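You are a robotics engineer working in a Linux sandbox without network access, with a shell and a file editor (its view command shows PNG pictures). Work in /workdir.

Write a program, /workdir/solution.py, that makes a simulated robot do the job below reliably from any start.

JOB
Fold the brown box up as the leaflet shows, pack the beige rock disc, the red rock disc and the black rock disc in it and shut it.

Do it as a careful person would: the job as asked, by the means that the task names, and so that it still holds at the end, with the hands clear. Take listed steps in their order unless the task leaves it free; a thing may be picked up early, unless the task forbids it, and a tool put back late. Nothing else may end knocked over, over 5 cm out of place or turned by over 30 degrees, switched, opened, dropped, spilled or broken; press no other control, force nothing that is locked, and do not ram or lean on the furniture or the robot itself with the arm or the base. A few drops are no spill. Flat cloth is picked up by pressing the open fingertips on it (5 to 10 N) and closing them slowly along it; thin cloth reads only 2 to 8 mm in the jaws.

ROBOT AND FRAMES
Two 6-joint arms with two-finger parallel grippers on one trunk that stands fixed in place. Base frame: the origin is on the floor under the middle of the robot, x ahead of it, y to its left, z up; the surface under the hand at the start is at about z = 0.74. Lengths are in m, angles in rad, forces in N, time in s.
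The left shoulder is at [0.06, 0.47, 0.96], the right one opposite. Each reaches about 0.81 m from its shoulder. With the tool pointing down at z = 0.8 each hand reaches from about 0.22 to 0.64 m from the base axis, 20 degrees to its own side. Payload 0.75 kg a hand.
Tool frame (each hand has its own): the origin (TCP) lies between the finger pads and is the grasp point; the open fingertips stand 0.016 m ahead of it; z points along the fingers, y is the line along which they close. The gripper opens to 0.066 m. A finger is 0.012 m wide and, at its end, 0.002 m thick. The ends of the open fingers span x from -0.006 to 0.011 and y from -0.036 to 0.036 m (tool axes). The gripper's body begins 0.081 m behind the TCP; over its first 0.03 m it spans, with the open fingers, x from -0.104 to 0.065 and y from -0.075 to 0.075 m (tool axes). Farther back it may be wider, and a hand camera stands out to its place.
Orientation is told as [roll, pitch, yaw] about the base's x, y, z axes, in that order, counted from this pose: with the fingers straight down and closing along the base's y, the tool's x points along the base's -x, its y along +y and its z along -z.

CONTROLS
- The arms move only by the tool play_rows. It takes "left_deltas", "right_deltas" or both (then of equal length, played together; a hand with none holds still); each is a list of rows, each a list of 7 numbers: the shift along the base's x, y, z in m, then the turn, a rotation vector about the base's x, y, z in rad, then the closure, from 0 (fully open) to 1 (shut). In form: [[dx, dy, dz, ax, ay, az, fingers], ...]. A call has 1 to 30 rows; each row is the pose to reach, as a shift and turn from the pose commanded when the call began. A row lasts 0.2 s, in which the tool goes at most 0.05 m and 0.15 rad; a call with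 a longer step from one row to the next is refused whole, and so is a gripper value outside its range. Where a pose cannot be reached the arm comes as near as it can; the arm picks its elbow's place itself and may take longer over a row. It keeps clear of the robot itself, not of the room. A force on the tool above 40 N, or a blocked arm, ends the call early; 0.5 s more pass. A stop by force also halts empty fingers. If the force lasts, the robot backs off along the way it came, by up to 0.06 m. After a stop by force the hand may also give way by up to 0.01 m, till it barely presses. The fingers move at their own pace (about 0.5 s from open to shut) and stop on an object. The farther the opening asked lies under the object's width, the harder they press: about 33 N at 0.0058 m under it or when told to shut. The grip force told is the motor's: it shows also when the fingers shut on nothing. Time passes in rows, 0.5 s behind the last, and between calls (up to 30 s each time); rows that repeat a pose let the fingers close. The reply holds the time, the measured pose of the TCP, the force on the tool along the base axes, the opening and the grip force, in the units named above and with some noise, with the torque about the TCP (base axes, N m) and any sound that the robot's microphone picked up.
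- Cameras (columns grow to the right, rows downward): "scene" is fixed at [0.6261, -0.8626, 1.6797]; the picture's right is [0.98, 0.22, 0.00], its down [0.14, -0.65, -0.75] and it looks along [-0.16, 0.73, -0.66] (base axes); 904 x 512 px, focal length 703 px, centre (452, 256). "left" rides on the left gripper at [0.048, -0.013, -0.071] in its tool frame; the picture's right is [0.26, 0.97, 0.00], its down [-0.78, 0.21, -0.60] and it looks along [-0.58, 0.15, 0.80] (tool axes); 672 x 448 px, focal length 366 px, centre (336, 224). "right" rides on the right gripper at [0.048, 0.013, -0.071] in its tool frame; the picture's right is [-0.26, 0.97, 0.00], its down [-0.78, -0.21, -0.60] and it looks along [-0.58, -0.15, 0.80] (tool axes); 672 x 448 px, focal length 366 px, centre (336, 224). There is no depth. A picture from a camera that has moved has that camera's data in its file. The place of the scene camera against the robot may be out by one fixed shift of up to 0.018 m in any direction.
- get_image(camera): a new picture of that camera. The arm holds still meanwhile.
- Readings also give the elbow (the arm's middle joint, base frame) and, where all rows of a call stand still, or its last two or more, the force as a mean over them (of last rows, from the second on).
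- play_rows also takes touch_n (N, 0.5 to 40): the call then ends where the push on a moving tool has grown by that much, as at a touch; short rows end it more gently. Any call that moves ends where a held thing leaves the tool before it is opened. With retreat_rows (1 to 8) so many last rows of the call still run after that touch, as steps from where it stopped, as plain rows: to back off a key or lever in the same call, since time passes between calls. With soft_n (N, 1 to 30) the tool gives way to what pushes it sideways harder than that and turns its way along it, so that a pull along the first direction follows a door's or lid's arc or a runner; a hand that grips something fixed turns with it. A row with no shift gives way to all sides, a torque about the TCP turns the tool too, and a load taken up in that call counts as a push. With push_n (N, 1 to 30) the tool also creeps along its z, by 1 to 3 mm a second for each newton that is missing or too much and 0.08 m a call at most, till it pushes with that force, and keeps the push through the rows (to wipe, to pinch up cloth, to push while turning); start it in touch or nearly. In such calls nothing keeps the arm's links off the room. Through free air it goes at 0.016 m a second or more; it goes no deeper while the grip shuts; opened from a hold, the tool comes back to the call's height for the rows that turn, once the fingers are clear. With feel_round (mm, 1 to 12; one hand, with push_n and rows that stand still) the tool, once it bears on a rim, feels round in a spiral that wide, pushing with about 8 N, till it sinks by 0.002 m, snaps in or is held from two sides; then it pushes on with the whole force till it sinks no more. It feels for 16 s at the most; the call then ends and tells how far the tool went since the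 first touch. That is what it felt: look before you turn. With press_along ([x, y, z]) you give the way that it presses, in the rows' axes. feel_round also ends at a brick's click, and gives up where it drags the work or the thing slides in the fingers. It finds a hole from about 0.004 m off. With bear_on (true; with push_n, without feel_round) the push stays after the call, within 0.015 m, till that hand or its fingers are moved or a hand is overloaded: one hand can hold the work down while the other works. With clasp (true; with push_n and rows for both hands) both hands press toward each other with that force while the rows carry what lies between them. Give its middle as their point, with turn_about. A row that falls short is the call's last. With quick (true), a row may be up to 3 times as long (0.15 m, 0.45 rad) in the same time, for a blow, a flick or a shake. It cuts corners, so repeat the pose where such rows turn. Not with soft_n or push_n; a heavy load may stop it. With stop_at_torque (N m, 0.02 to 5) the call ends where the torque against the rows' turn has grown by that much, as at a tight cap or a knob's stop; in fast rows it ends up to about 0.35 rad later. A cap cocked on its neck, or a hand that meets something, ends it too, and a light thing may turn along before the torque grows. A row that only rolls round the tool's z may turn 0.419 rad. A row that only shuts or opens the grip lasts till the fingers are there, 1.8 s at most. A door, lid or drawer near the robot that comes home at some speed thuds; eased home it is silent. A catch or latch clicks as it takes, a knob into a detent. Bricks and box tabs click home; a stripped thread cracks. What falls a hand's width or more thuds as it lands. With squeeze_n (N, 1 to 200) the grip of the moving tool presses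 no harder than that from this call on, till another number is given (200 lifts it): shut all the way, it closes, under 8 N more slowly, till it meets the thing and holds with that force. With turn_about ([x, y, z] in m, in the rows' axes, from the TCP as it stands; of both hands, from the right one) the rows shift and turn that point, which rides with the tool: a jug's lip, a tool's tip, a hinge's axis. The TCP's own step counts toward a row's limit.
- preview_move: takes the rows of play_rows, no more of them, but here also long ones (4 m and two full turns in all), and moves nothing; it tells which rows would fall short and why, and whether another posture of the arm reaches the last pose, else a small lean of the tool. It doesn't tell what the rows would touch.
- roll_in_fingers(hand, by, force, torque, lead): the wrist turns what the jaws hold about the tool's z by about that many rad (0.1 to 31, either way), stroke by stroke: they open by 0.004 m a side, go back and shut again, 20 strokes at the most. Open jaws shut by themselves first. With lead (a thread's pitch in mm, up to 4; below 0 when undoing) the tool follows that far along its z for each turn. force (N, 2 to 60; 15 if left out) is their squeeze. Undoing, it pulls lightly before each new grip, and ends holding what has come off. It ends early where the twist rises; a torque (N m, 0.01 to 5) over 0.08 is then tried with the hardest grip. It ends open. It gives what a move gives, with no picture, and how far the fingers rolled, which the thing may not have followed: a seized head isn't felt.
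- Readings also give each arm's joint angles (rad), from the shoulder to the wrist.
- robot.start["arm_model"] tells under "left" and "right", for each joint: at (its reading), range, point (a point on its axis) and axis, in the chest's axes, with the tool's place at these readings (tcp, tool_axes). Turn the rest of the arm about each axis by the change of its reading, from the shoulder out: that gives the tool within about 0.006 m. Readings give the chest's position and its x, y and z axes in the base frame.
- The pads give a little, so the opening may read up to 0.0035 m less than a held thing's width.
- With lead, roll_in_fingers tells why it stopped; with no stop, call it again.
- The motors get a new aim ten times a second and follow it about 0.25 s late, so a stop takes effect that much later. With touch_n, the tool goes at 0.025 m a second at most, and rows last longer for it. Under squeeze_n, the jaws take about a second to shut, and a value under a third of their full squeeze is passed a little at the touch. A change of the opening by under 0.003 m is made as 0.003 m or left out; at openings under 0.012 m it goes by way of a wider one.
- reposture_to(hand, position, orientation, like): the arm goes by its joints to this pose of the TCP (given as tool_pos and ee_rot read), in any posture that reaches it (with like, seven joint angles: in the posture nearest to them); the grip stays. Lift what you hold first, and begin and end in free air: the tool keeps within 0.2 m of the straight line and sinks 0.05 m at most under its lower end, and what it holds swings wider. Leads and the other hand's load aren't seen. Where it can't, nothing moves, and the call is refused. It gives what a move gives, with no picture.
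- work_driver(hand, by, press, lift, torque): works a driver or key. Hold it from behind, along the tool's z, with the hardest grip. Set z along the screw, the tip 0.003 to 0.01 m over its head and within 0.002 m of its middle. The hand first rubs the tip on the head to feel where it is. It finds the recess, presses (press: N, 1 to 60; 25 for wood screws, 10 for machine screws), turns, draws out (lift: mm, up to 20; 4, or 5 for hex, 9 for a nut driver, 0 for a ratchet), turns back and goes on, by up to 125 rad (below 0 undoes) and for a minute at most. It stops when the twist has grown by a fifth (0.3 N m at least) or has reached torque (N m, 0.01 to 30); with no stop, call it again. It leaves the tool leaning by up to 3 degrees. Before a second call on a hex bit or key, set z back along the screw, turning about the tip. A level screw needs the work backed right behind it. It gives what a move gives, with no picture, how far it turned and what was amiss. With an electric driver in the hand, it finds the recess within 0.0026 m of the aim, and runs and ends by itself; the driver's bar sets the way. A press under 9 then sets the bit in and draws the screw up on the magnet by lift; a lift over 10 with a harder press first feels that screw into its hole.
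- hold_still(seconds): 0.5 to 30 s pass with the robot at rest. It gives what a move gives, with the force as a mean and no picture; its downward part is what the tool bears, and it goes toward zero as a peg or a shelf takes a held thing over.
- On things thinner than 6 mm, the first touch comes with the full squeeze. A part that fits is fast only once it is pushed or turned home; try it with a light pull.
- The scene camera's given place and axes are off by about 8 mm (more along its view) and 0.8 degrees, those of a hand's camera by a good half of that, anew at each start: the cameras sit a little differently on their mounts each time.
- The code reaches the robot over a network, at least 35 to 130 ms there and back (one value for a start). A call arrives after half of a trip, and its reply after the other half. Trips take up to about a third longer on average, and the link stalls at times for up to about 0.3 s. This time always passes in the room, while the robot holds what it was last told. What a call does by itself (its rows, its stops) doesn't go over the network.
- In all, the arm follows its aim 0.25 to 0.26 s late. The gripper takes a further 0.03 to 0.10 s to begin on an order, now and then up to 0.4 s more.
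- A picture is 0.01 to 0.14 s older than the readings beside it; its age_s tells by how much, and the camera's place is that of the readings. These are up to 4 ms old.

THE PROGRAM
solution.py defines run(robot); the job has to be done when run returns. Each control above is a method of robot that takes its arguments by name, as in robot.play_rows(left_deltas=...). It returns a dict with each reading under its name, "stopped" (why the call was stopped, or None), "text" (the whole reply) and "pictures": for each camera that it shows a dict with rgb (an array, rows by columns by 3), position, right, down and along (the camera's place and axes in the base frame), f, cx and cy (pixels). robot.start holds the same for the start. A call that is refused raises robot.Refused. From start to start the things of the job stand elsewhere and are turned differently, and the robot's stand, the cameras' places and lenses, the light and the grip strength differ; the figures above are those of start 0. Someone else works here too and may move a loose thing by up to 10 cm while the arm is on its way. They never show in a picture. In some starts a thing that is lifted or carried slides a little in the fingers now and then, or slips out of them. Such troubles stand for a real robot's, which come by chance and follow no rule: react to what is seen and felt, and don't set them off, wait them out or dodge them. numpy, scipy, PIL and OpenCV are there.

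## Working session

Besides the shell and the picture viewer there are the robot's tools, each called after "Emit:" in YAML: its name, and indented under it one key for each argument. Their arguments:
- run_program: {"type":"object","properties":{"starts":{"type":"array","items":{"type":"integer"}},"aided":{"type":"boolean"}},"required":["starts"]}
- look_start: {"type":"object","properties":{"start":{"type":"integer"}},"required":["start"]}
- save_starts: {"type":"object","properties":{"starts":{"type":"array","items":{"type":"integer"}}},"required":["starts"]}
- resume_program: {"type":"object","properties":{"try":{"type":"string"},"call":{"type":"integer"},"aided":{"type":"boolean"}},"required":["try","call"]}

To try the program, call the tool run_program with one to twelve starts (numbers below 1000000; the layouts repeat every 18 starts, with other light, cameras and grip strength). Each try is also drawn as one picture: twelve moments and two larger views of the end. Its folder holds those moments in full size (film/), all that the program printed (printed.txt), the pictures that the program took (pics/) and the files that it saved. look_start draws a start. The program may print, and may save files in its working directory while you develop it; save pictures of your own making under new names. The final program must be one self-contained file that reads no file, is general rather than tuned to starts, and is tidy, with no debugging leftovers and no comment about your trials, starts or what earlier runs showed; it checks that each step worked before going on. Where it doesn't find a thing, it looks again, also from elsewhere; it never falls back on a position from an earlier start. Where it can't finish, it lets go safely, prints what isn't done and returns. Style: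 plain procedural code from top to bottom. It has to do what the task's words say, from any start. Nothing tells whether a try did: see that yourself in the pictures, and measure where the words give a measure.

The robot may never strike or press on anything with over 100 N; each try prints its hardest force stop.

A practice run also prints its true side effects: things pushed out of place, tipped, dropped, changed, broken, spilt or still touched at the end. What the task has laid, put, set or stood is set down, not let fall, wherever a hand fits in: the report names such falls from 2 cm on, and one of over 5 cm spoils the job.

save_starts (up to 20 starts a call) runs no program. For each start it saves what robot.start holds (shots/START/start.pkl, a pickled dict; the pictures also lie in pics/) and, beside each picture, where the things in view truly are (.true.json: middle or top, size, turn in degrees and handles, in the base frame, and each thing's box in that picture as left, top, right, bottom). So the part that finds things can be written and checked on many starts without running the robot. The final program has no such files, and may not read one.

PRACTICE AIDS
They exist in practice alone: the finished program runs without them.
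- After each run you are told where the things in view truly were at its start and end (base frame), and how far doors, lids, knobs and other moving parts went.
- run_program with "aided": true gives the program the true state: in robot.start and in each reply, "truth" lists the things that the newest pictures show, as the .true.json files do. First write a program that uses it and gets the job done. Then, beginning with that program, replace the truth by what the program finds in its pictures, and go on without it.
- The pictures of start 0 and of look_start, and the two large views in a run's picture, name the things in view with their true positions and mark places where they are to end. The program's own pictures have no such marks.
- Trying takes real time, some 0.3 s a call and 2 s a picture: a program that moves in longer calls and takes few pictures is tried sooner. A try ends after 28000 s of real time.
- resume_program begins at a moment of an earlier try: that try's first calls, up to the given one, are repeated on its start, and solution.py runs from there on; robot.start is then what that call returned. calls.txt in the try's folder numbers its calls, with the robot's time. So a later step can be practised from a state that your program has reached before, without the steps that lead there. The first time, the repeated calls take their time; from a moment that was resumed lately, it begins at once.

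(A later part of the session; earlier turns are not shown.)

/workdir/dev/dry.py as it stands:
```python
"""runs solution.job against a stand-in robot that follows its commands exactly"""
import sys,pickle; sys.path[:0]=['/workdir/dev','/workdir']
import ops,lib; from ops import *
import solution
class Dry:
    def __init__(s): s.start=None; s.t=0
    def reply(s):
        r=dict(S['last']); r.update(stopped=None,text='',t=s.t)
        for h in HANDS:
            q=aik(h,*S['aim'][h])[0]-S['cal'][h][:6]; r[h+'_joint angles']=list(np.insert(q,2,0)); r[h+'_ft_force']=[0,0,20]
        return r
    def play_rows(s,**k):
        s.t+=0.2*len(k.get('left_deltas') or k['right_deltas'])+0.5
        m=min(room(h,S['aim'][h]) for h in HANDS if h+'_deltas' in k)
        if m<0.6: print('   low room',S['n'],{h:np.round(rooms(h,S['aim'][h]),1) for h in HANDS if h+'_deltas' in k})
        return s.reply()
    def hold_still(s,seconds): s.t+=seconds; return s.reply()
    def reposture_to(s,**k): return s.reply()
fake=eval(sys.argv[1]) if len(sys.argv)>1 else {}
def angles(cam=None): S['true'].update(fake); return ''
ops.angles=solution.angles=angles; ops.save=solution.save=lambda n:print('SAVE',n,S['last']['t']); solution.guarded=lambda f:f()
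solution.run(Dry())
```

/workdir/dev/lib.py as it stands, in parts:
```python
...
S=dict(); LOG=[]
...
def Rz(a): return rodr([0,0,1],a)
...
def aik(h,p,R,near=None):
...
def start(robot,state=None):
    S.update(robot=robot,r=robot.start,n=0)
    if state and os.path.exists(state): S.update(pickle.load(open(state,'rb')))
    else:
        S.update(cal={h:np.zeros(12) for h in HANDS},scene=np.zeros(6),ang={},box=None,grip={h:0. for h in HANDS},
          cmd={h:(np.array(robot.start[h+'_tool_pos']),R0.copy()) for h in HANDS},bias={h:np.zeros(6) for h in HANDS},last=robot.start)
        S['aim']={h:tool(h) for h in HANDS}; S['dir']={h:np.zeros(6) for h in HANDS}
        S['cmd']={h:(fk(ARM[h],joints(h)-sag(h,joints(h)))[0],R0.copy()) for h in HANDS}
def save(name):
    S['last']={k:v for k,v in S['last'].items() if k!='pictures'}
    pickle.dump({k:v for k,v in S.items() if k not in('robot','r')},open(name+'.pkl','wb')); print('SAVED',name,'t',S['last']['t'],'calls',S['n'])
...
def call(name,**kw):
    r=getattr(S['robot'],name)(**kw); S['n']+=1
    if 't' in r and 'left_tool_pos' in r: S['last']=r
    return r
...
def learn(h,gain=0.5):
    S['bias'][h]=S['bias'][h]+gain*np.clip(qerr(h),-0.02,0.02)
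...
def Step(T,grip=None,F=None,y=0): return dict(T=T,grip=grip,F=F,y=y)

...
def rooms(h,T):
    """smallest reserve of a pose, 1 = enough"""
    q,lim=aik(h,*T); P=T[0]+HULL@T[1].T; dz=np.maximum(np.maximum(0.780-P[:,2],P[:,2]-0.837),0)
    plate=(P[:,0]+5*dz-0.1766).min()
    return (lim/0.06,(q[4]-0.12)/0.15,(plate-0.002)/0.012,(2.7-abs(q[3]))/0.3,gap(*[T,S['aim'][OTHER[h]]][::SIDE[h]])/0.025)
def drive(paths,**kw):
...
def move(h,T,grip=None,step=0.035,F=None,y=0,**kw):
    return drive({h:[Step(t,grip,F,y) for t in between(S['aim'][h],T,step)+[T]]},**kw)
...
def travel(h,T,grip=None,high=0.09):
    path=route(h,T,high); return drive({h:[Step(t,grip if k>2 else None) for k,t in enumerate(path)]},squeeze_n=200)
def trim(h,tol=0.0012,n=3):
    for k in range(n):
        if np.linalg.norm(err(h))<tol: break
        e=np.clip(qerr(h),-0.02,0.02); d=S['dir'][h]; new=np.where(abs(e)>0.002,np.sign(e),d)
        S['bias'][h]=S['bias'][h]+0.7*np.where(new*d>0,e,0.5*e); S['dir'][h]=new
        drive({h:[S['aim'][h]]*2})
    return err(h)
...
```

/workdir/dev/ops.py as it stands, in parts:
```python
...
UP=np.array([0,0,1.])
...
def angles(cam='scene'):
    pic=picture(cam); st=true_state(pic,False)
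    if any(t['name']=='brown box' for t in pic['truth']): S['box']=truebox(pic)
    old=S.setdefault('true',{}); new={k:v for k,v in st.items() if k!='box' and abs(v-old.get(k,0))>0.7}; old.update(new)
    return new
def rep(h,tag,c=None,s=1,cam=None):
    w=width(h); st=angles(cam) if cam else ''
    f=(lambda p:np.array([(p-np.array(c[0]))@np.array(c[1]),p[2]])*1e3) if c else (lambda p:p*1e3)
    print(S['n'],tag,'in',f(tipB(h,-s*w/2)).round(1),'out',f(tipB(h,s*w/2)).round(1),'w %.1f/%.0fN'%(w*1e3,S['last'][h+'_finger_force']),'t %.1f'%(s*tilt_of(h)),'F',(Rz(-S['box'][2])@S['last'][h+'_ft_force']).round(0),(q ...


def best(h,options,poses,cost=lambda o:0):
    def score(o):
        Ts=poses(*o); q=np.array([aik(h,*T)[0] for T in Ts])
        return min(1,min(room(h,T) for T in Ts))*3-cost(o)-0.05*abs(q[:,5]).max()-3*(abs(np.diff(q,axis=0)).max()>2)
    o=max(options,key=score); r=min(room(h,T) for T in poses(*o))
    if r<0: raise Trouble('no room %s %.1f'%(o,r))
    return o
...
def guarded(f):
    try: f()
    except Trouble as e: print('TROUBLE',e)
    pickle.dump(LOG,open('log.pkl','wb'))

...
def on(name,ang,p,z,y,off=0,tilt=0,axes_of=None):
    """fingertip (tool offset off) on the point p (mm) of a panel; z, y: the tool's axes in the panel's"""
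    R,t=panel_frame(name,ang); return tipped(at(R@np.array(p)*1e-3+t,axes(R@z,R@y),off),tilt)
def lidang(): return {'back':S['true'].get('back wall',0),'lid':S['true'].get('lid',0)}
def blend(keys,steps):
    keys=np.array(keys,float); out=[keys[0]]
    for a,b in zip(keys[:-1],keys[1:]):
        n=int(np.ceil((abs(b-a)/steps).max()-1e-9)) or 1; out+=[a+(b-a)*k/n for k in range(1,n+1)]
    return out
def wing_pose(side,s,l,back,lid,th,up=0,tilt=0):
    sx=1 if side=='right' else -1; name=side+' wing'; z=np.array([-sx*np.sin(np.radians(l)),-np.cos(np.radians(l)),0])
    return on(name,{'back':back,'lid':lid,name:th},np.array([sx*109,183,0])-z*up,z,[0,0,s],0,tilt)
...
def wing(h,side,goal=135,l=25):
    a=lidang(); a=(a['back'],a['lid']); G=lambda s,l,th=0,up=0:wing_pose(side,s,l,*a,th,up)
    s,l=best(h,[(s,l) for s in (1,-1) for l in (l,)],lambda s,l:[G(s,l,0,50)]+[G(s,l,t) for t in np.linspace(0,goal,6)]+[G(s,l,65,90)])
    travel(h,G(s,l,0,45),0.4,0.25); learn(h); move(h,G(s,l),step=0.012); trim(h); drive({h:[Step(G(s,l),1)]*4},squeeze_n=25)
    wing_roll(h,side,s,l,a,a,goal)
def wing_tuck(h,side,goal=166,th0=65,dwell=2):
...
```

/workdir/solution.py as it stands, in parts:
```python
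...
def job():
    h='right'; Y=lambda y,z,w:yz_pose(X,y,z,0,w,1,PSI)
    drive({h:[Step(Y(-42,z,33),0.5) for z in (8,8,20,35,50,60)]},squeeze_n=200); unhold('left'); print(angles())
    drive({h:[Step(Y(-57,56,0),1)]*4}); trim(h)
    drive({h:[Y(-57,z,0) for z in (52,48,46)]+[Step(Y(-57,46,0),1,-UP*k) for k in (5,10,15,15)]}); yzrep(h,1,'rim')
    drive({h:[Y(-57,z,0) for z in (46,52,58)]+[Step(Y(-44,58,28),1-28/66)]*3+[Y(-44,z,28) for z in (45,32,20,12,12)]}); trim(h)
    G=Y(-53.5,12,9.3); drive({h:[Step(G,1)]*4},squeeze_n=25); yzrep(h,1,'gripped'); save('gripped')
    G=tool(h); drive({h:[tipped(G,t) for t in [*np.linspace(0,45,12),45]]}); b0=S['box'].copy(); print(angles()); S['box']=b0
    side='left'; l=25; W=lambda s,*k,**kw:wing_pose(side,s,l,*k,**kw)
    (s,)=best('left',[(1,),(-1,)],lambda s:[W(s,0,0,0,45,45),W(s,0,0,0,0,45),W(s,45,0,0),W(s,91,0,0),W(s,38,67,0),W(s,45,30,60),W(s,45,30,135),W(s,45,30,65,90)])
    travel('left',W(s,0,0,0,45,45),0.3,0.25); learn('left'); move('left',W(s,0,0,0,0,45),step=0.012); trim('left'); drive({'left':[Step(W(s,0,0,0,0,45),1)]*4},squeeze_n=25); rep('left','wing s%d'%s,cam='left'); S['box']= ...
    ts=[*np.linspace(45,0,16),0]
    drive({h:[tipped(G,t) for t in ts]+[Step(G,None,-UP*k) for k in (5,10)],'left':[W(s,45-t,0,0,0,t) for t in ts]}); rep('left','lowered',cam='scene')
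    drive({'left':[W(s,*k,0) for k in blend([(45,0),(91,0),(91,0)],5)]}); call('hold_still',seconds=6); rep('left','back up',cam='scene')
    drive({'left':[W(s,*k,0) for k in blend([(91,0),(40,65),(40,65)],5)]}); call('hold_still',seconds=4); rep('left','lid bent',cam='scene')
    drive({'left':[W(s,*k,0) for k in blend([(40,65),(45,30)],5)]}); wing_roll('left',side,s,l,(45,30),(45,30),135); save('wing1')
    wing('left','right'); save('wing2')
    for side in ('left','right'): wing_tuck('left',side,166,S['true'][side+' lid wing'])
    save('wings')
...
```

View /workdir/start0/pics/000_scene.png

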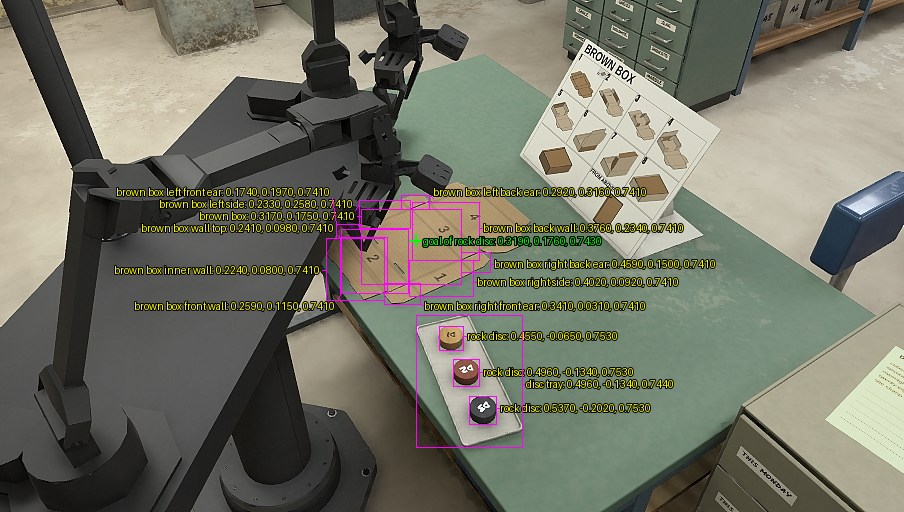

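View /workdir/runs/066_start17/film/11_515s.png

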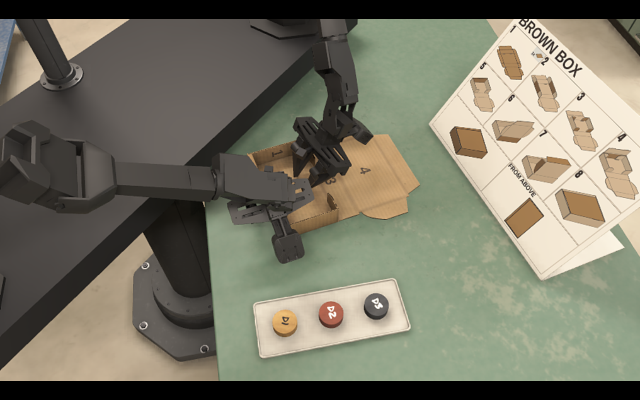

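```bash
cd /workdir; cat runs/066_start17/printed.txt; cat runs/066_start17/solution.py; cat runs/065_start17/solution.py; cat runs/063_start17/solution.py; cat runs/060_start17/solution.py
```

```text
254 hold in [ 2.7 29.   5. ] out [-36.1  21.9   5. ] w 39.4/0N t -0.1 F [-6.  1. 10.] [ -2.   6.   1.   8.  -2. -11.] 
256 [-50.   5.   0.  15.   0.] up [ 18.6 -46.9  10. ] low [ 18.7 -62.    9.8] w 15.1/0N t 0.6 F [ 0. -6.  1.] {'inner wall': 101.9, 'wall top': 77.0}
      box [0. 0. 0.] holder [-17.2  25.5   4.9]
258 [-50.  18.   0.  15.  -3.] up [ 18.3 -46.   21.9] low [ 18.3 -61.4  21.8] w 15.4/1N t 0.6 F [ 1. 10. -6.] {'inner wall': 101.0, 'wall top': 77.8}
      box [0.4 0.  0. ] holder [-16.8  25.4   5.2]
  >> None ['heard: click, click']
260 [-54.  14.   0.   8.   0.] up [ 18.8 -52.5  19.6] low [ 18.7 -61.9  19.6] w 9.4/5N t 0.5 F [1. 3. 8.] {'inner wall': 99.5, 'wall top': 80.5}
      box [0.8 1.4 0.4] holder [-16.3  25.    5.1]
262 [-54.  11.   0.   8.   8.] up [ 18.7 -52.7   9.5] low [ 18.7 -62.1   9.5] w 9.4/4N t 0.0 F [-1. -4.  8.] {'inner wall': 98.8, 'wall top': 81.7}
      box [ 0.  -0.6 -0.3] holder [-16.7  25.2   5.2]
264 [-54.   9.   0.   8.  16.] up [ 19.5 -52.2   5.2] low [ 19.5 -61.6   5.2] w 9.4/5N t -0.1 F [-1.  0. 16.] {'left back ear': 81.4}
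      box [-0.4 -1.  -0.2] holder [-17.5  26.2   4.3]
266 [-54.   7.   0.   8.  22.] up [ 19.4 -52.2   4.4] low [ 19.5 -61.4   4.4] w 9.2/5N t 0.2 F [ 1.  5. 26.] {}
      box [0. 0. 0.] holder [-17.5  26.2   4.3]
SAVED rolled t 513.2 calls 266
268 open up [ 18.8 -44.9   8.8] low [ 18.6 -78.1   8.8] w 33.2/0N t 0.1 F [-0.  0. -4.] {'inner wall': 96.9}
import sys; sys.path.insert(0,'/workdir/dev')
from ops import *
X=0.022; PSI=27
def job():
    h='right'; angles(); drive({'left':[Step(S['aim']['left'],None,-UP*12)]*2}); rep('left','hold')
    W=[pivot(4,0,8),pivot(5,0,15,-64.5),pivot(18,0,15,-64.5),pivot(14,0,8,-62),pivot(11,0,8,-62),pivot(9,0,8,-62),pivot(7,0,8,-62)]
    trace2(h,W,(1,2,3,4,5,6),X,1,PSI,[4,0,-3,0,8,16,22],squeeze_n=12); save('rolled')
    drive({'right':[Step(S['aim'][h],0.5)]*4},squeeze_n=200); yzrep('right',1,'open','right')
def run(robot):
    start(robot,'/workdir/runs/065_start17/rolled.pkl'); guarded(job)
import sys; sys.path.insert(0,'/workdir/dev')
from ops import *
X=0.022; PSI=27
def via(y,z,zA=11,Y=-62.8): return (y,z,np.degrees(np.arctan2(z-zA,y-Y)),np.hypot(z-zA,y-Y))
def job():
    h='right'; angles()
    W=[via(-37,14),pivot(12,2,38,-67),pivot(4,0,38,-67),pivot(4,0,29),pivot(4,0,20),pivot(4,0,14),pivot(4,0,8)]
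    trace2(h,W,(2,3,4,5,6),X,1,PSI,[0,3,10,6,4,4,4],squeeze_n=200); drive({h:[Step(S['aim'][h],1)]*4}); yzrep(h,1,'shut'); save('rolled')
    drive({'right':[Step(S['aim'][h],0.5)]*4},squeeze_n=200); yzrep('right',1,'open','right')
def run(robot):
    start(robot,'/workdir/runs/063_start17/stroke.pkl'); guarded(job)
import sys; sys.path.insert(0,'/workdir/dev')
from ops import *
X=0.022; PSI=27
def via(y,z,zA=11,Y=-62.8): return (y,z,np.degrees(np.arctan2(z-zA,y-Y)),np.hypot(z-zA,y-Y))
def job():
    h='right'; angles()
    W=[low((-150,25,45)),low((-172,38,45)),low((-190,30,45)),(-170,20,45,0),(-140,18,47,0),(-127,30,47,0),(-116,48,46,20)]+ROLL4[2:8]+[(-24,53,44,59),via(-21,44),via(-22,30),via(-28,20),via(-37,14)]
    trace2(h,W,(14,17),X,1,PSI,squeeze_n=12); call('hold_still',seconds=10); save('stroke')
    W=[via(-37,14),via(-28,20),via(-22,30),via(-21,41),via(-13,40),via(-9,38),pivot(11,26,56),pivot(11,18,50),pivot(11,10,42),pivot(11,5,32),pivot(11,4,20),pivot(11,2,10.5)]
    trace2(h,W,(3,5,6,7,8,9,10,11),X,1,PSI,squeeze_n=15); save('rolled')
    trace2(h,[pivot(11,2,10.5),pivot(10,0,9.5),pivot(8,0,9.5),pivot(6,0,9.5)],(1,2,3),X,1,PSI,[0,4,10,16],squeeze_n=15)
    drive({'right':[Step(S['aim'][h],0.5)]*4},squeeze_n=200); yzrep('right',1,'open','right')
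def run(robot):
    start(robot,'/workdir/runs/060_start17/lifted.pkl'); guarded(job)
import sys; sys.path.insert(0,'/workdir/dev')
from ops import *
X=0.03; PSI=27
def under():
    h='right'; W=[low(p,60) for p in [(-180,16,50),(-165,12,50),(-145,9,50)]]; travel(h,yz_pose(X,*W[0],1,PSI),1-60/66); learn(h); trim(h); trace(h,W,(2,),X,1,PSI,cam=None,squeeze_n=20)
def job():
    h='right'; angles()
    carry2('left',np.array([0.335,0.08,np.radians(-35)]),under)
    hold('left',[-0.015,0.026],-80,25,0.04,18,None); print(angles(),S['box']); save('held')
    W=[low(p,w) for p,w in zip(LIFT,(60,56,45,35,26,26,26,26))]; trace2(h,W+[low(p) for p in [(-90,66,42),(-112,52,45),(-135,36,45),(-150,25,45)]],(3,5,7,11),X,1,PSI,squeeze_n=20); save('lifted')
    trace2(h,[low((-150,25,45)),(-142,32,45,25)]+ROLL4,(7,9,10,11,12,13,14,15,16,17),X,1,PSI,[0]*10+[3,8,10,12,14,16,20,22],squeeze_n=20); save('rolled')
    drive({'right':[Step(S['aim'][h],0.5)]*4},squeeze_n=200); yzrep('right',1,'open','right')
def run(robot):
    start(robot,'/workdir/runs/059_start17/ears.pkl'); guarded(job)
```

```bash
cd /workdir; cat > dev/t50.py <<'E'
import sys; sys.path.insert(0,'/workdir/dev')
from ops import *
class R: start=None
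start(R(),'/workdir/runs/066_start17/rolled.pkl')
print(S['box'],S['true'])
for s in (1,-1):
  for l in (0,10,20,25):
    for wa in (0,20,40):
      W=lambda *k,**kw:wing_pose('left',s,l,*k,**kw)
      Ts=[W(0,0,0,45,45)]+[W(45-t,0,0,0,t) for t in np.linspace(45,0,6)]+[W(*k) for k in blend([(45,0,0),(60,0,wa),(91,0,wa),(40,65,wa),(45,30,wa),(45,30,135),(45,30,65)],6)]+[W(45,30,65,90)]
      q=np.array([aik('left',*T)[0] for T in Ts]); r=np.array([rooms('left',T) for T in Ts])
      print(s,l,wa,'rooms',r.min(0).round(1),'dq',abs(np.diff(q,axis=0)).max(0).round(2),'q4',q[:,3].min().round(2),q[:,3].max().round(2),'q6',q[:,5].min().round(2),q[:,5].max().round(2))
E
python3 dev/t50.py
```

```text
[ 0.3396  0.0774 -0.6146] {'left side': 90.1, 'left front ear': 86.5, 'left back ear': 81.4, 'right side': 90.4, 'right front ear': 91.4, 'right back ear': 90.8, 'inner wall': 98.8, 'front wall': 89.9, 'wall top': 81.7, 'back wall': 0.0}
1 0 0 rooms [-1.4  5.3  8.8  6.4  4.6] dq [0.09 0.14 0.14 0.11 0.29 6.17] q4 -0.28 0.78 q6 -3.13 3.13
1 0 20 rooms [-0.4  5.3  8.1  6.4  3.9] dq [0.09 0.14 0.14 0.11 0.29 6.14] q4 -0.28 0.78 q6 -3.07 3.07
1 0 40 rooms [-1.4  5.3  8.6  6.4  3.6] dq [0.09 0.14 0.14 0.11 0.29 6.13] q4 -0.28 0.78 q6 -3.14 2.99
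1 10 0 rooms [-1.3  3.7  8.1  5.9  3.8] dq [0.1  0.17 0.12 0.16 0.29 6.14] q4 -0.42 0.94 q6 -3.13 3.13
1 10 20 rooms [-0.1  3.8  8.1  5.9  3.8] dq [0.1  0.17 0.12 0.16 0.29 6.1 ] q4 -0.46 0.94 q6 -3.04 3.05
1 10 40 rooms [-1.2  4.2  8.6  5.9  3.7] dq [0.1  0.17 0.12 0.15 0.29 6.09] q4 -0.48 0.94 q6 -3.12 2.97
1 20 0 rooms [-1.4  2.1  7.9  5.1  2.8] dq [0.12 0.19 0.11 0.27 0.29 6.06] q4 -0.64 1.16 q6 -3.11 3.13
1 20 20 rooms [0.2 2.3 8.2 5.1 2.8] dq [0.12 0.19 0.11 0.25 0.29 6.01] q4 -0.71 1.16 q6 -2.98 3.04
1 20 40 rooms [-0.6  3.   8.7  5.1  2.8] dq [0.12 0.19 0.11 0.21 0.29 6.02] q4 -0.69 1.16 q6 -3.09 2.93
1 25 0 rooms [-1.4  1.2  8.   4.7  2.3] dq [0.13 0.19 0.1  0.39 0.29 5.97] q4 -0.8 1.3 q6 -3.1 3.14
1 25 20 rooms [0.6 1.5 8.2 4.7 2.3] dq [0.13 0.19 0.1  0.34 0.29 5.92] q4 -0.85 1.3 q6 -2.91 3.01
1 25 40 rooms [-0.2  2.5  8.7  4.7  2.3] dq [0.13 0.19 0.1  0.25 0.29 5.95] q4 -0.8 1.3 q6 -3.06 2.9
-1 0 0 rooms [12.5  5.3  9.2  6.4  3.9] dq [0.08 0.14 0.14 0.11 0.28 0.15] q4 -0.28 0.78 q6 -0.86 2.17
-1 0 20 rooms [12.5  5.3  8.8  6.4  3.8] dq [0.08 0.14 0.14 0.11 0.28 0.18] q4 -0.28 0.78 q6 -0.86 2.17
-1 0 40 rooms [12.5  5.3  9.1  6.4  3.5] dq [0.08 0.14 0.14 0.11 0.28 0.15] q4 -0.28 0.78 q6 -0.86 2.17
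-1 10 0 rooms [12.   3.8  8.9  5.9  4.7] dq [0.1  0.17 0.12 0.16 0.29 0.2 ] q4 -0.41 0.94 q6 -1.01 2.33
-1 10 20 rooms [12.   3.9  8.6  5.9  4.2] dq [0.1  0.17 0.12 0.16 0.29 0.22] q4 -0.46 0.94 q6 -1.01 2.33
-1 10 40 rooms [12.   4.2  9.1  5.9  3.7] dq [0.1  0.17 0.12 0.15 0.29 0.19] q4 -0.48 0.94 q6 -1.01 2.33
-1 20 0 rooms [10.3  2.2  8.5  5.1  4.1] dq [0.12 0.18 0.11 0.26 0.29 0.3 ] q4 -0.63 1.16 q6 -1.21 2.43
-1 20 20 rooms [10.3  2.4  8.6  5.1  4.1] dq [0.12 0.18 0.11 0.25 0.29 0.28] q4 -0.7 1.16 q6 -1.21 2.43
-1 20 40 rooms [10.3  3.1  9.1  5.1  3.9] dq [0.12 0.18 0.11 0.21 0.29 0.27] q4 -0.69 1.16 q6 -1.21 2.43
-1 25 0 rooms [9.6 1.3 8.4 4.7 3.7] dq [0.13 0.19 0.1  0.37 0.29 0.4 ] q4 -0.78 1.29 q6 -1.33 2.47
-1 25 20 rooms [9.6 1.6 8.6 4.7 3.7] dq [0.13 0.19 0.1  0.33 0.29 0.37] q4 -0.84 1.29 q6 -1.33 2.47
-1 25 40 rooms [9.6 2.6 9.2 4.7 3.7] dq [0.13 0.19 0.1  0.25 0.29 0.33] q4 -0.8 1.29 q6 -1.33 2.47
```

```bash
cd /workdir; python3 - <<'E'
s=open('solution.py').read()
s=s.replace("lambda s:[W(s,0,0,0,45,45),W(s,0,0,0,0,45),W(s,45,0,0),W(s,91,0,0),W(s,38,67,0),W(s,45,30,60),W(s,45,30,135),W(s,45,30,65,90)])","lambda s:[W(s,0,0,0,45,45),W(s,0,0,0,0,45)]+[W(s,*k) for k in blend([(45,0,0),(91,0,0),(40,65,0),(45,30,0),(45,30,135),(45,30,65)],10)]+[W(s,45,30,65,90)])")
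open('solution.py','w').write(s)
E
python3 dev/dry.py "{'back wall':45,'lid':30,'left lid wing':65,'right lid wing':65}" | grep -v '>> None'
```

```text
271 rim up [ 22.  -52.4  46. ] low [ 22.  -61.6  46. ] w 9.2/5N t 0.0 F [ 0.  0. 20.] 
273 gripped up [ 22.  -53.5  12. ] low [ 22.  -62.7  12. ] w 9.2/5N t 0.0 F [ 0.  0. 20.] 
SAVE gripped 14.900000000000002

277 wing s-1 in [-109.    96.   188.8] out [-109.   124.2  160.7] w 39.8/0N t -45.0 F [ 0.  0. 20.] [0. 0. 0. 0. 0. 0.] 
278 lowered in [-109.   133.3  101.3] out [-109.   161.5   73.1] w 39.8/0N t -45.0 F [ 0.  0. 20.] [0. 0. 0. 0. 0. 0.] 
280 back up in [-109.    39.5  122.4] out [-109.    79.3  123.1] w 39.8/0N t 1.0 F [ 0.  0. 20.] [0. 0. 0. 0. 0. 0.] 
282 lid bent in [-109.    55.1   99.6] out [-109.    93.5  109.9] w 39.8/0N t 15.0 F [ 0.  0. 20.] [0. 0. 0. 0. 0. 0.] 
285 left wing in [-65.9 114.3 107. ] out [-94.   87.1 114.2] w 39.8/0N t 10.5 F [ 0.  0. 20.] [0. 0. 0. 0. 0. 0.] 
   rest 
SAVE wing1 59.60000000000001Traceback (most recent call last):
  File "/workdir/dev/dry.py", line 22, in <module>
    solution.run(Dry())
    ~~~~~~~~~~~~^^^^^^^
  File "/workdir/solution.py", line 24, in run
    start(robot,'/workdir/runs/066_start17/rolled.pkl'); guarded(job)
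                                                         ~~~~~~~^^^^^
  File "/workdir/dev/dry.py", line 21, in <lambda>
    ops.angles=solution.angles=angles; ops.save=solution.save=lambda n:print('SAVE',n,S['last']['t']); solution.guarded=lambda f:f()
                                                                                                                                 ~^^
  File "/workdir/solution.py", line 20, in job
    wing('left','right'); save('wing2')
    ~~~~^^^^^^^^^^^^^^^^
  File "/workdir/dev/ops.py", line 261, in wing
    s,l=best(h,[(s,l) for s in (1,-1) for l in (l,)],lambda s,l:[G(s,l,0,50)]+[G(s,l,t) for t in np.linspace(0,goal,6)]+[G(s,l,65,90)])
                                                ^
UnboundLocalError: cannot access local variable 'l' where it is not associated with a value
```

```bash
cd /workdir; sed -i 's/s,l=best(h,\[(s,l) for s in (1,-1) for l in (l,)\],lambda s,l:\[G(s,l,0,50)\]+\[G(s,l,t) for t in np.linspace(0,goal,6)\]/s,l=best(h,[(1,l),(-1,l)],lambda s,l:[G(s,l,0,50)]+[G(s,l,t) for t in np.linspace(0,goal,12)]/' dev/ops.py; python3 dev/dry.py "{'back wall':45,'lid':30,'left lid wing':65,'right lid wing':65}" | grep -v '>> None' | tail -12
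```

```text
271 rim up [ 22.  -52.4  46. ] low [ 22.  -61.6  46. ] w 9.2/5N t 0.0 F [ 0.  0. 20.] 
273 gripped up [ 22.  -53.5  12. ] low [ 22.  -62.7  12. ] w 9.2/5N t 0.0 F [ 0.  0. 20.] 
SAVE gripped 14.900000000000002

277 wing s-1 in [-109.    96.   188.8] out [-109.   124.2  160.7] w 39.8/0N t -45.0 F [ 0.  0. 20.] [0. 0. 0. 0. 0. 0.] 
278 lowered in [-109.   133.3  101.3] out [-109.   161.5   73.1] w 39.8/0N t -45.0 F [ 0.  0. 20.] [0. 0. 0. 0. 0. 0.] 
280 back up in [-109.    39.5  122.4] out [-109.    79.3  123.1] w 39.8/0N t 1.0 F [ 0.  0. 20.] [0. 0. 0. 0. 0. 0.] 
282 lid bent in [-109.    55.1   99.6] out [-109.    93.5  109.9] w 39.8/0N t 15.0 F [ 0.  0. 20.] [0. 0. 0. 0. 0. 0.] 
285 left wing in [-65.9 114.3 107. ] out [-94.   87.1 114.2] w 39.8/0N t 10.5 F [ 0.  0. 20.] [0. 0. 0. 0. 0. 0.] 
   rest 
SAVE wing1 59.60000000000001Traceback (most recent call last):
  File "/workdir/dev/dry.py", line 22, in <module>
    solution.run(Dry())
    ~~~~~~~~~~~~^^^^^^^
  File "/workdir/solution.py", line 24, in run
    start(robot,'/workdir/runs/066_start17/rolled.pkl'); guarded(job)
                                                         ~~~~~~~^^^^^
  File "/workdir/dev/dry.py", line 21, in <lambda>
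    ops.angles=solution.angles=angles; ops.save=solution.save=lambda n:print('SAVE',n,S['last']['t']); solution.guarded=lambda f:f()
                                                                                                                                 ~^^
  File "/workdir/solution.py", line 20, in job
    wing('left','right'); save('wing2')
    ~~~~^^^^^^^^^^^^^^^^
  File "/workdir/dev/ops.py", line 261, in wing
    s,l=best(h,[(1,l),(-1,l)],lambda s,l:[G(s,l,0,50)]+[G(s,l,t) for t in np.linspace(0,goal,12)]+[G(s,l,65,90)])
        ~~~~^^^^^^^^^^^^^^^^^^^^^^^^^^^^^^^^^^^^^^^^^^^^^^^^^^^^^^^^^^^^^^^^^^^^^^^^^^^^^^^^^^^^^^^^^^^^^^^^^^^^^
  File "/workdir/dev/ops.py", line 28, in best
    if r<0: raise Trouble('no room %s %.1f'%(o,r))
            ^^^^^^^^^^^^^^^^^^^^^^^^^^^^^^^^^^^^^^
lib.Trouble: no room (-1, 25) -13.9
```

```bash
cd /workdir; python3 - <<'E'
s=open('solution.py').read()
a=s.index("    wing('left','right')"); b=s.index("def run")
s=s[:a]+"    wing_tuck('left','left',166,S['true']['left lid wing']); save('wing2')\n"+s[b:]
open('solution.py','w').write(s)
E
python3 dev/dry.py "{'back wall':45,'lid':30,'left lid wing':65,'right lid wing':65}" | grep -v '>> None' | tail -5
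```

```text
   rest 
SAVE wing1 59.60000000000001
289 left wing tuck s-1 psi0 w10.3 in [-67.6  89.1 112.7] out [-67.6 127.5 102.4] w 39.8/0N t -15.0 F [ 0.  0. 20.] [0. 0. 0. 0. 0. 0.] 
   rest 
SAVE wing2 70.9
```

Emit:
resume_program:
  try: "066_start17"
  call: 266
  aided: true

```text
start 17: the program ran to its end; ended at 601 s after 45 calls; force stops 0; side effects: disc box front is still touched; disc box inner is still touched; picture: runs/067_start17/film.png
truly, at the start (base frame, m): brown box middle [0.323, 0.096, 0.741], turned -53.0 degrees; rock disc middle [0.495, -0.156, 0.753], turned -60.0 degrees; brown box inside top [0.325, 0.097, 0.743], turned -53.0 degrees; rock disc middle [0.552, -0.099, 0.753], turned -45.0 degrees; rock disc middle [0.608, -0.043, 0.753], turned -30.0 degrees; brown box back wall middle [0.39, 0.147, 0.741], turned to -0.0 degrees (shut 90.0, open 0.0); brown box front wall middle [0.257, 0.046, 0.741], turned to -0.0 degrees (shut 90.0, open 0.0); brown box right side middle [0.395, 0.002, 0.741], turned to 0.0 degrees (shut 90.0, open 0.0); brown box wall top middle [0.237, 0.031, 0.741], turned to -0.0 degrees (shut 90.0, open 0.0); brown box right front ear middle [0.327, -0.049, 0.741], turned to -0.0 degrees (shut 90.0, open 0.0); brown box right back ear middle [0.461, 0.053, 0.741], turned to 0.0 degrees (shut 90.0, open 0.0); brown box left side middle [0.252, 0.19, 0.741], turned to 0.0 degrees (shut 90.0, open 0.0); brown box inner wall middle [0.218, 0.016, 0.741], turned to 0.0 degrees (shut 90.0, open 0.0); brown box lid middle [0.452, 0.194, 0.741], turned to -0.0 degrees (shut 90.0, open 0.0); brown box left back ear middle [0.318, 0.24, 0.741], turned to 0.0 degrees (shut 90.0,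 open 0.0); brown box left front ear middle [0.184, 0.138, 0.741], turned to -0.0 degrees (shut 90.0, open 0.0)
truly, at the end (base frame, m): brown box middle [0.347, 0.078, 0.742], turned -38.0 degrees; rock disc middle [0.495, -0.156, 0.753], turned -60.0 degrees; brown box inside top [0.348, 0.08, 0.743], turned -38.0 degrees; rock disc middle [0.552, -0.099, 0.753], turned -45.0 degrees; rock disc middle [0.608, -0.043, 0.753], turned -30.0 degrees; brown box inner wall middle [0.313, 0.035, 0.764], turned to 91.9 degrees (shut 90.0, open 0.0); brown box front wall middle [0.309, 0.029, 0.763], turned to 89.6 degrees (shut 90.0, open 0.0); brown box wall top middle [0.311, 0.032, 0.785], turned to 88.7 degrees (shut 90.0, open 0.0); brown box lid flap middle [0.44, 0.2, 0.885], turned to -1.2 degrees (shut 90.0, open 0.0); brown box right side middle [0.423, 0.02, 0.763], turned to 90.4 degrees (shut 90.0, open 0.0); brown box right back ear middle [0.439, 0.081, 0.763], turned to 90.4 degrees (shut 90.0, open 0.0); brown box left lid wing middle [0.338, 0.22, 0.829], turned to 86.5 degrees (shut 90.0, open 0.0); brown box lid middle [0.42, 0.174, 0.82], turned to 23.4 degrees (shut 90.0, open 0.0); brown box back wall middle [0.394, 0.14, 0.755], turned to 39.9 degrees (shut 90.0, open 0.0); brown box left side middle [0.27, 0.137, 0.763], turned to 89.5 degrees (shut 90.0, open 0.0); brown box left back ear middle [0.325, 0.169, 0.763], turned to 89.1 degrees (shut 90.0, open 0.0)
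truly, parts that move: brown box back wall turns from 90 (shut) to 0 (open) degrees: -0 at the start, -0.8 to 84 on the way, 39.9 at the end; brown box front wall turns from 90 (shut) to 0 (open) degrees: -0 at the start, -0 to 90.5 on the way, 89.6 at the end; brown box right side turns from 90 (shut) to 0 (open) degrees: 0 at the start, 0 to 90.4 on the way, 90.4 at the end; brown box wall top turns from 90 (shut) to 0 (open) degrees: -0 at the start, -0 to 88.7 on the way, 88.7 at the end; brown box right front ear turns from 90 (shut) to 0 (open) degrees: -0 at the start, -0 to -0 on the way, -0 at the end; brown box right back ear turns from 90 (shut) to 0 (open) degrees: 0 at the start, 0 to 90.6 on the way, 90.4 at the end; brown box left side turns from 90 (shut) to 0 (open) degrees: 0 at the start, 0 to 90.6 on the way, 89.5 at the end; brown box inner wall turns from 90 (shut) to 0 (open) degrees: 0 at the start, 0 to 108.9 on the way, 91.9 at the end
{'inner wall': 97.0}
276 rim up [ 23.5 -55.6  47.7] low [ 23.5 -55.6  47.7] w 0.0/24N t 0.6 F [-0.  5. 20.] {'wall top': 87.6, 'inner wall': 91.4}
282 gripped up [ 23.3 -52.5  11.9] low [ 23.3 -61.   11.9] w 8.5/23N t 0.0 F [ 0. -4.  0.] {'inner wall': 92.4}
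SAVED gripped t 535.5 calls 282
{}
288 wing s-1 in [-106.5  127.4  172.6] out [-106.5  128.8  171.2] w 2.0/24N t -45.3 F [-0. -1.  2.] [-4. -5. -7. -7.  5.  2.] {'back wall': -0.8}
290 lowered in [-106.7  150.6   87.9] out [-106.7  152.    86.5] w 2.0/25N t -45.5 F [-4.  1.  1.] [ 10.   0.   0.  10.  -5. -21.] {'wall top': 88.4, 'lid': 12.6, 'left back ear': 82.7, 'back wall': 27.1}
293 back up in [-105.8   61.7  121.8] out [-105.9   63.7  121.9] w 2.0/24N t 1.3 F [-4.  2.  1.] [  7. -12.  11.  10.  -5. -10.] {'lid': 7.1, 'left back ear': 89.1, 'back wall': 84.0}
296 lid bent in [-105.7   71.   107.6] out [-105.8   72.9  108.1] w 2.0/25N t 14.5 F [-4.  1.  4.] [ -3.   2.   9.   4.  -3. -16.] {'lid': 53.8, 'back wall': 49.4}
300 left wing in [-85.  107.1 111.6] out [-87.1 105.1 112.2] w 3.0/28N t 10.7 F [-10.   4.  -1.] [  5.   3.  -3.  23. -16.  35.] {'left lid wing': 129.5, 'lid': 10.0, 'lid flap': -5.3, 'back wall': 56.7}
   rest {'left lid wing': 69.2, 'back wall': 43.3, 'lid flap': -1.4, 'lid': 19.4}
SAVED wing1 t 585.5 calls 303
309 left wing tuck s-1 psi0 w10.3 in [-79.4 115.3 104.4] out [-79.7 124.4  99.8] w 10.2/2N t -27.2 F [-8.  0.  2.] [ -4.  10. -13.   6.  -4.  -4.] {'left lid wing': 163.4, 'lid': 27.2, 'back wall': 40.7}
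   rest {'left lid wing': 86.5, 'lid': 23.4, 'back wall': 39.9}
SAVED wing2 t 600.8 calls 311
```

View /workdir/runs/067_start17/film.png

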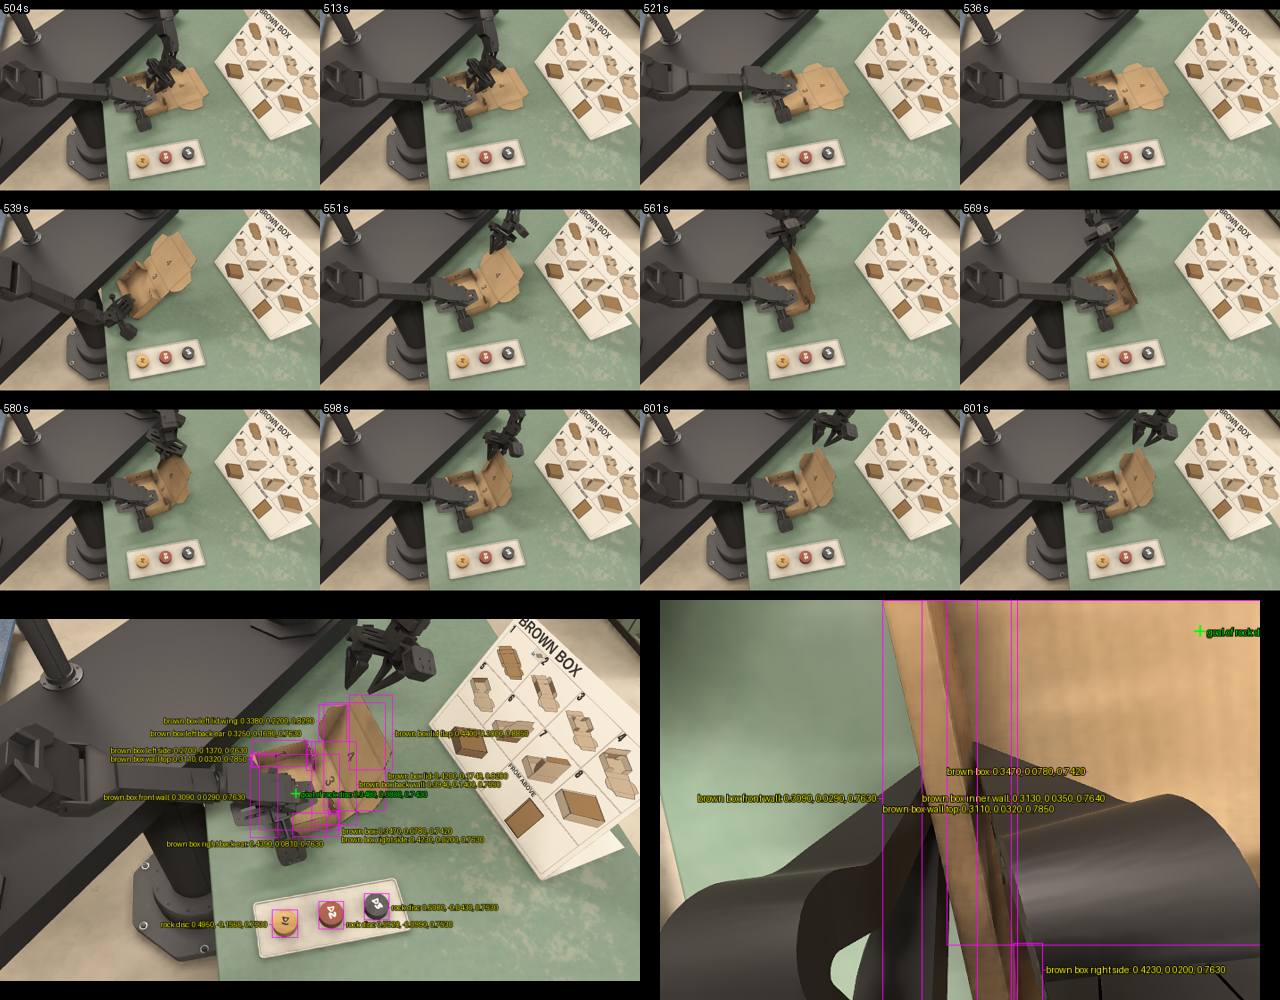

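```bash
cd /workdir; cat > dev/t51.py <<'E'
import sys; sys.path.insert(0,'/workdir/dev')
from ops import *
class R: start=None
start(R(),'/workdir/runs/067_start17/wing2.pkl')
print(S['box'],S['true'])
def rp(tag,h,Ts):
      q=np.array([aik(h,*T)[0] for T in Ts]); r=np.array([rooms(h,T) for T in Ts])
      print(tag,'rooms',r.min(0).round(1),'dq',abs(np.diff(q,axis=0)).max().round(2),'q4',q[:,3].min().round(2),q[:,3].max().round(2),'q6',q[:,5].min().round(2),q[:,5].max().round(2))
for a in ((40,23),(55,30)):
 for s in (1,-1):
  for l in (-5,0,5,10):
      W=lambda *k,**kw:wing_pose('right',s,l,*k,**kw)
      rp((a,s,l),'left',[W(*a,0,45)]+[W(*a,t) for t in np.linspace(0,120,13)]+[W(*a,60,90)])
for s in (1,-1):
  for l in (-30,-15,0,15,30):
      z=np.array([np.sin(np.radians(l)),-np.cos(np.radians(l)),0])
      W=lambda b,li,f,up=0:on('flap',{'back':b,'lid':li,'flap':f},np.array([0,234,0])-z*up,z,[0,0,s])
      rp(('flap',s,l),'left',[W(40,23,0,40)]+[W(*k) for k in blend([(40,23,0),(10,5,48),(10,5,125)],5)])
E
python3 dev/t51.py
```

```text
[ 0.3466  0.0784 -0.6544] {'left side': 90.1, 'left front ear': 86.5, 'left back ear': 89.1, 'right side': 90.4, 'right front ear': 91.4, 'right back ear': 90.8, 'inner wall': 92.4, 'front wall': 89.9, 'wall top': 88.4, 'back wall': 39.9, 'lid': 23.4, 'left lid wing': 86.5, 'lid flap': -1.4}
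((40, 23), 1, -5) rooms [ 2.6  8.1 25.4  7.1  2.9] dq 1.08 q4 0.48 0.56 q6 0.79 2.89
((40, 23), 1, 0) rooms [ 1.2  8.6 25.5  7.4  2.9] dq 1.15 q4 0.46 0.47 q6 0.8 2.96
((40, 23), 1, 5) rooms [-1.5  8.  25.7  7.4  2.9] dq 1.21 q4 0.38 0.47 q6 0.83 3.05
((40, 23), 1, 10) rooms [-5.1  7.4 26.1  7.5  2.9] dq 1.18 q4 0.3 0.46 q6 0.86 3.05
((40, 23), -1, -5) rooms [ 2.6  8.3 25.7  7.1  2.9] dq 1.1 q4 0.48 0.56 q6 -2.35 -0.23
((40, 23), -1, 0) rooms [ 0.8  8.5 25.8  7.4  2.9] dq 1.17 q4 0.47 0.47 q6 -2.34 -0.16
((40, 23), -1, 5) rooms [-2.5  7.9 26.   7.4  2.8] dq 1.21 q4 0.38 0.47 q6 -2.31 -0.09
((40, 23), -1, 10) rooms [-6.   7.3 26.2  7.5  2.3] dq 1.19 q4 0.3 0.46 q6 -2.27 -0.09
((55, 30), 1, -5) rooms [-1.1  7.8 30.3  8.4  1.3] dq 6.1 q4 0.08 0.18 q6 -3.11 2.99
((55, 30), 1, 0) rooms [-1.   8.4 30.1  8.7  1.1] dq 6.11 q4 0.09 0.09 q6 -3.11 3.01
((55, 30), 1, 5) rooms [-1.4  8.  29.9  8.7  0.7] dq 6.12 q4 -0.0 0.09 q6 -3.1 3.02
((55, 30), 1, 10) rooms [-5.   7.5 29.8  8.7  0.4] dq 6.12 q4 -0.09 0.1 q6 -3.09 3.03
((55, 30), -1, -5) rooms [ 2.8  8.  30.3  8.4  0.4] dq 1.06 q4 0.08 0.18 q6 -2.07 0.03
((55, 30), -1, 0) rooms [ 0.4  8.3 29.9  8.7 -0.1] dq 1.07 q4 0.09 0.09 q6 -2.04 0.04
((55, 30), -1, 5) rooms [-2.4  7.9 29.5  8.7 -0.7] dq 1.04 q4 -0.0 0.09 q6 -1.99 0.06
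((55, 30), -1, 10) rooms [-5.9  7.5 29.1  8.7 -1.2] dq 0.99 q4 -0.09 0.1 q6 -1.93 0.06
('flap', 1, -30) rooms [-2.4 11.1 20.   6.8  1. ] dq 6.23 q4 -0.67 0.41 q6 -3.14 3.09
('flap', 1, -15) rooms [-0.9  8.3 17.9  6.5  0.6] dq 6.21 q4 -0.75 0.39 q6 -3.11 3.1
('flap', 1, 0) rooms [-1.   5.6 16.   6.   1.5] dq 6.18 q4 -0.91 0.47 q6 -3.07 3.11
('flap', 1, 15) rooms [-1.1  3.  10.9  5.   3. ] dq 6.11 q4 -1.19 0.69 q6 -3.0 3.12
('flap', 1, 30) rooms [-1.3  0.1  9.4  3.6  3.7] dq 5.66 q4 -1.63 1.13 q6 -2.53 3.13
('flap', -1, -30) rooms [-2.3 11.2 20.4  6.7  1. ] dq 0.39 q4 -0.68 0.41 q6 -0.36 0.38
('flap', -1, -15) rooms [ 4.4  8.4 18.4  6.5  0.6] dq 0.18 q4 -0.75 0.39 q6 -0.45 0.53
('flap', -1, 0) rooms [ 7.1  5.7 16.4  6.   1.4] dq 0.11 q4 -0.91 0.47 q6 -0.57 0.7
('flap', -1, 15) rooms [ 9.   3.1 14.7  5.1  1.3] dq 0.17 q4 -1.18 0.69 q6 -0.78 0.95
('flap', -1, 30) rooms [10.1  0.3 13.6  3.6  1.7] dq 0.57 q4 -1.61 1.11 q6 -1.2 1.34
```

```bash
cd /workdir; cat >> dev/ops.py <<'E'
def slide(h,pose):
    b0=S['box'].copy(); T=S['aim'][h]; rows=[]
    for k in np.linspace(0,1,int(np.linalg.norm((pose-b0)*[1,1,0.15])/0.008)+2):
        b=b0+(pose-b0)*k; Q=Rz(b[2]-b0[2]); rows.append((Q@(T[0]-np.r_[b0[:2],0])+np.r_[b[:2],0],Q@T[1]))
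    drive({h:rows+[Step(rows[-1],None,-UP*8)]*2}); print(angles(),'slid',S['box']-pose)
def flap_roll(h,work=(15,5),goal=120,after=(45,50,50)):
    a=lidang(); a=(a['back'],a['lid']); rest=0.55*(goal-11)
    W=lambda s,b,li,f,up=0:on('flap',{'back':b,'lid':li,'flap':f},[0,234+up,0],[0,-1,0],[0,0,s])
    go=blend([(*a,0),(*work,45),(*work,goal),(*work,goal)],5); back=blend([(*work,goal),(*work,rest),after,after,(40,20,rest),(40,20,rest)],5)
    (s,)=best(h,[(1,),(-1,)],lambda s:[W(s,*a,0,45)]+[W(s,*k) for k in go+back]+[W(s,40,20,rest,40)])
    travel(h,W(s,*a,0,45),0.4,0.27); learn(h); move(h,W(s,*a,0),step=0.012); trim(h); drive({h:[Step(W(s,*a,0),1)]*4},squeeze_n=25)
    drive({h:[W(s,*k) for k in go]}); call('hold_still',seconds=3); rep(h,'flap s%d'%s,cam='scene')
    drive({h:[W(s,*k) for k in back]}); drive({h:[Step(W(s,40,20,rest),0.65)]*3+[W(s,40,20,rest,u) for u in (10,25,40)]}); print('   rest',angles())
def flap_tuck(h,goal=172,th0=62,dwell=3):
    a=lidang(); g=np.radians(180-goal); w1=2.6+25*np.tan(g)
    P=lambda v,ni,no,s:on('lid',a,[0,218+v,(ni+no)/2],[0,-1,0],[0,0,s])
    r=22/np.sin(np.radians(th0)); arc=[(r*np.cos(t)+1.3,r*np.sin(t),-14+10*k) for k in np.linspace(0,1,8) for t in [np.radians(th0+(120-th0)*k)]]
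    way=[(arc[0][0]+22,22,-14)]+arc+[(-21,15,-2),(-25,w1-1.3,-1.3)]
    back=[(-25,12,-2),(-25,20,-3),(-25,32,-5),(-25,46,-10),(-10,48,-10),(10,48,-10),(30,48,-10)]
    (s,)=best(h,[(1,),(-1,)],lambda s:[P(*p,s) for p in way+back])
    row=lambda p:Step(P(*p,s),1-(p[1]-p[2])/66)
    travel(h,row(way[0])['T'],row(way[0])['grip'],0.22); learn(h); trim(h)
    drive({h:[row(p) for p in blend(way[:9],5)]}); rep(h,'flap half',cam='scene')
    drive({h:[row(p) for p in blend(way[8:]+way[-1:]*dwell,5)]}); rep(h,'flap tuck s%d w%.1f'%(s,w1),cam='scene')
    drive({h:[row(p) for p in back]}); print('   rest',angles())
E
cat > solution.py <<'E'
import sys; sys.path.insert(0,'/workdir/dev')
from ops import *
def job():
    angles(); slide('right',np.array([0.315,0.108,np.radians(-35)]))
    wing('left','right',120,10); wing_tuck('left','right',166,S['true']['right lid wing']); save('wings')
    flap_roll('left'); save('flap1'); flap_tuck('left',172,S['true']['lid flap']); save('flap2')
def run(robot):
    start(robot,'/workdir/runs/067_start17/wing2.pkl'); guarded(job)
E
python3 - <<'E'
s=open('/workdir/dev/dry.py').read()
s=s.replace("ops.angles=solution","_sl=ops.slide\ndef slide(h,p): _sl(h,p); S['box']=p\nops.slide=solution.slide=slide\nops.angles=solution")
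open('/workdir/dev/dry.py','w').write(s)
E
python3 dev/dry.py "{'back wall':40,'lid':23,'left lid wing':65,'right lid wing':65,'lid flap':62}" | grep -v '>> None' | tail -22
```

```text
 slid [ 0.0316 -0.0296 -0.0435]Traceback (most recent call last):
  File "/workdir/dev/dry.py", line 25, in <module>
    solution.run(Dry())
    ~~~~~~~~~~~~^^^^^^^
  File "/workdir/solution.py", line 8, in run
    start(robot,'/workdir/runs/067_start17/wing2.pkl'); guarded(job)
                                                        ~~~~~~~^^^^^
  File "/workdir/dev/dry.py", line 24, in <lambda>
    ops.angles=solution.angles=angles; ops.save=solution.save=lambda n:print('SAVE',n,S['last']['t']); solution.guarded=lambda f:f()
                                                                                                                                 ~^^
  File "/workdir/solution.py", line 5, in job
    wing('left','right',120,10); wing_tuck('left','right',166,S['true']['right lid wing']); save('wings')
    ~~~~^^^^^^^^^^^^^^^^^^^^^^^
  File "/workdir/dev/ops.py", line 262, in wing
    travel(h,G(s,l,0,45),0.4,0.25); learn(h); move(h,G(s,l),step=0.012); trim(h); drive({h:[Step(G(s,l),1)]*4},squeeze_n=25)
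    ~~~~~~^^^^^^^^^^^^^^^^^^^^^^^^
  File "/workdir/dev/lib.py", line 263, in travel
    path=route(h,T,high); return drive({h:[Step(t,grip if k>2 else None) for k,t in enumerate(path)]},squeeze_n=200)
                                 ~~~~~^^^^^^^^^^^^^^^^^^^^^^^^^^^^^^^^^^^^^^^^^^^^^^^^^^^^^^^^^^^^^^^^^^^^^^^^^^^^^^
  File "/workdir/dev/lib.py", line 219, in drive
    if lim<0 or abs(q-qn[h]).max()>1.2: raise Trouble('out of reach %s %s %s %s'%(h,s['T'][0],q,qn[h]))
                                        ^^^^^^^^^^^^^^^^^^^^^^^^^^^^^^^^^^^^^^^^^^^^^^^^^^^^^^^^^^^^^^^
lib.Trouble: out of reach left [0.5055 0.1665 0.99  ] [0.4447 1.0174 0.2325 0.4996 2.1054 0.0039] [ 0.4379  0.9394  0.3661  0.4956  2.0431 -0.0311]
```

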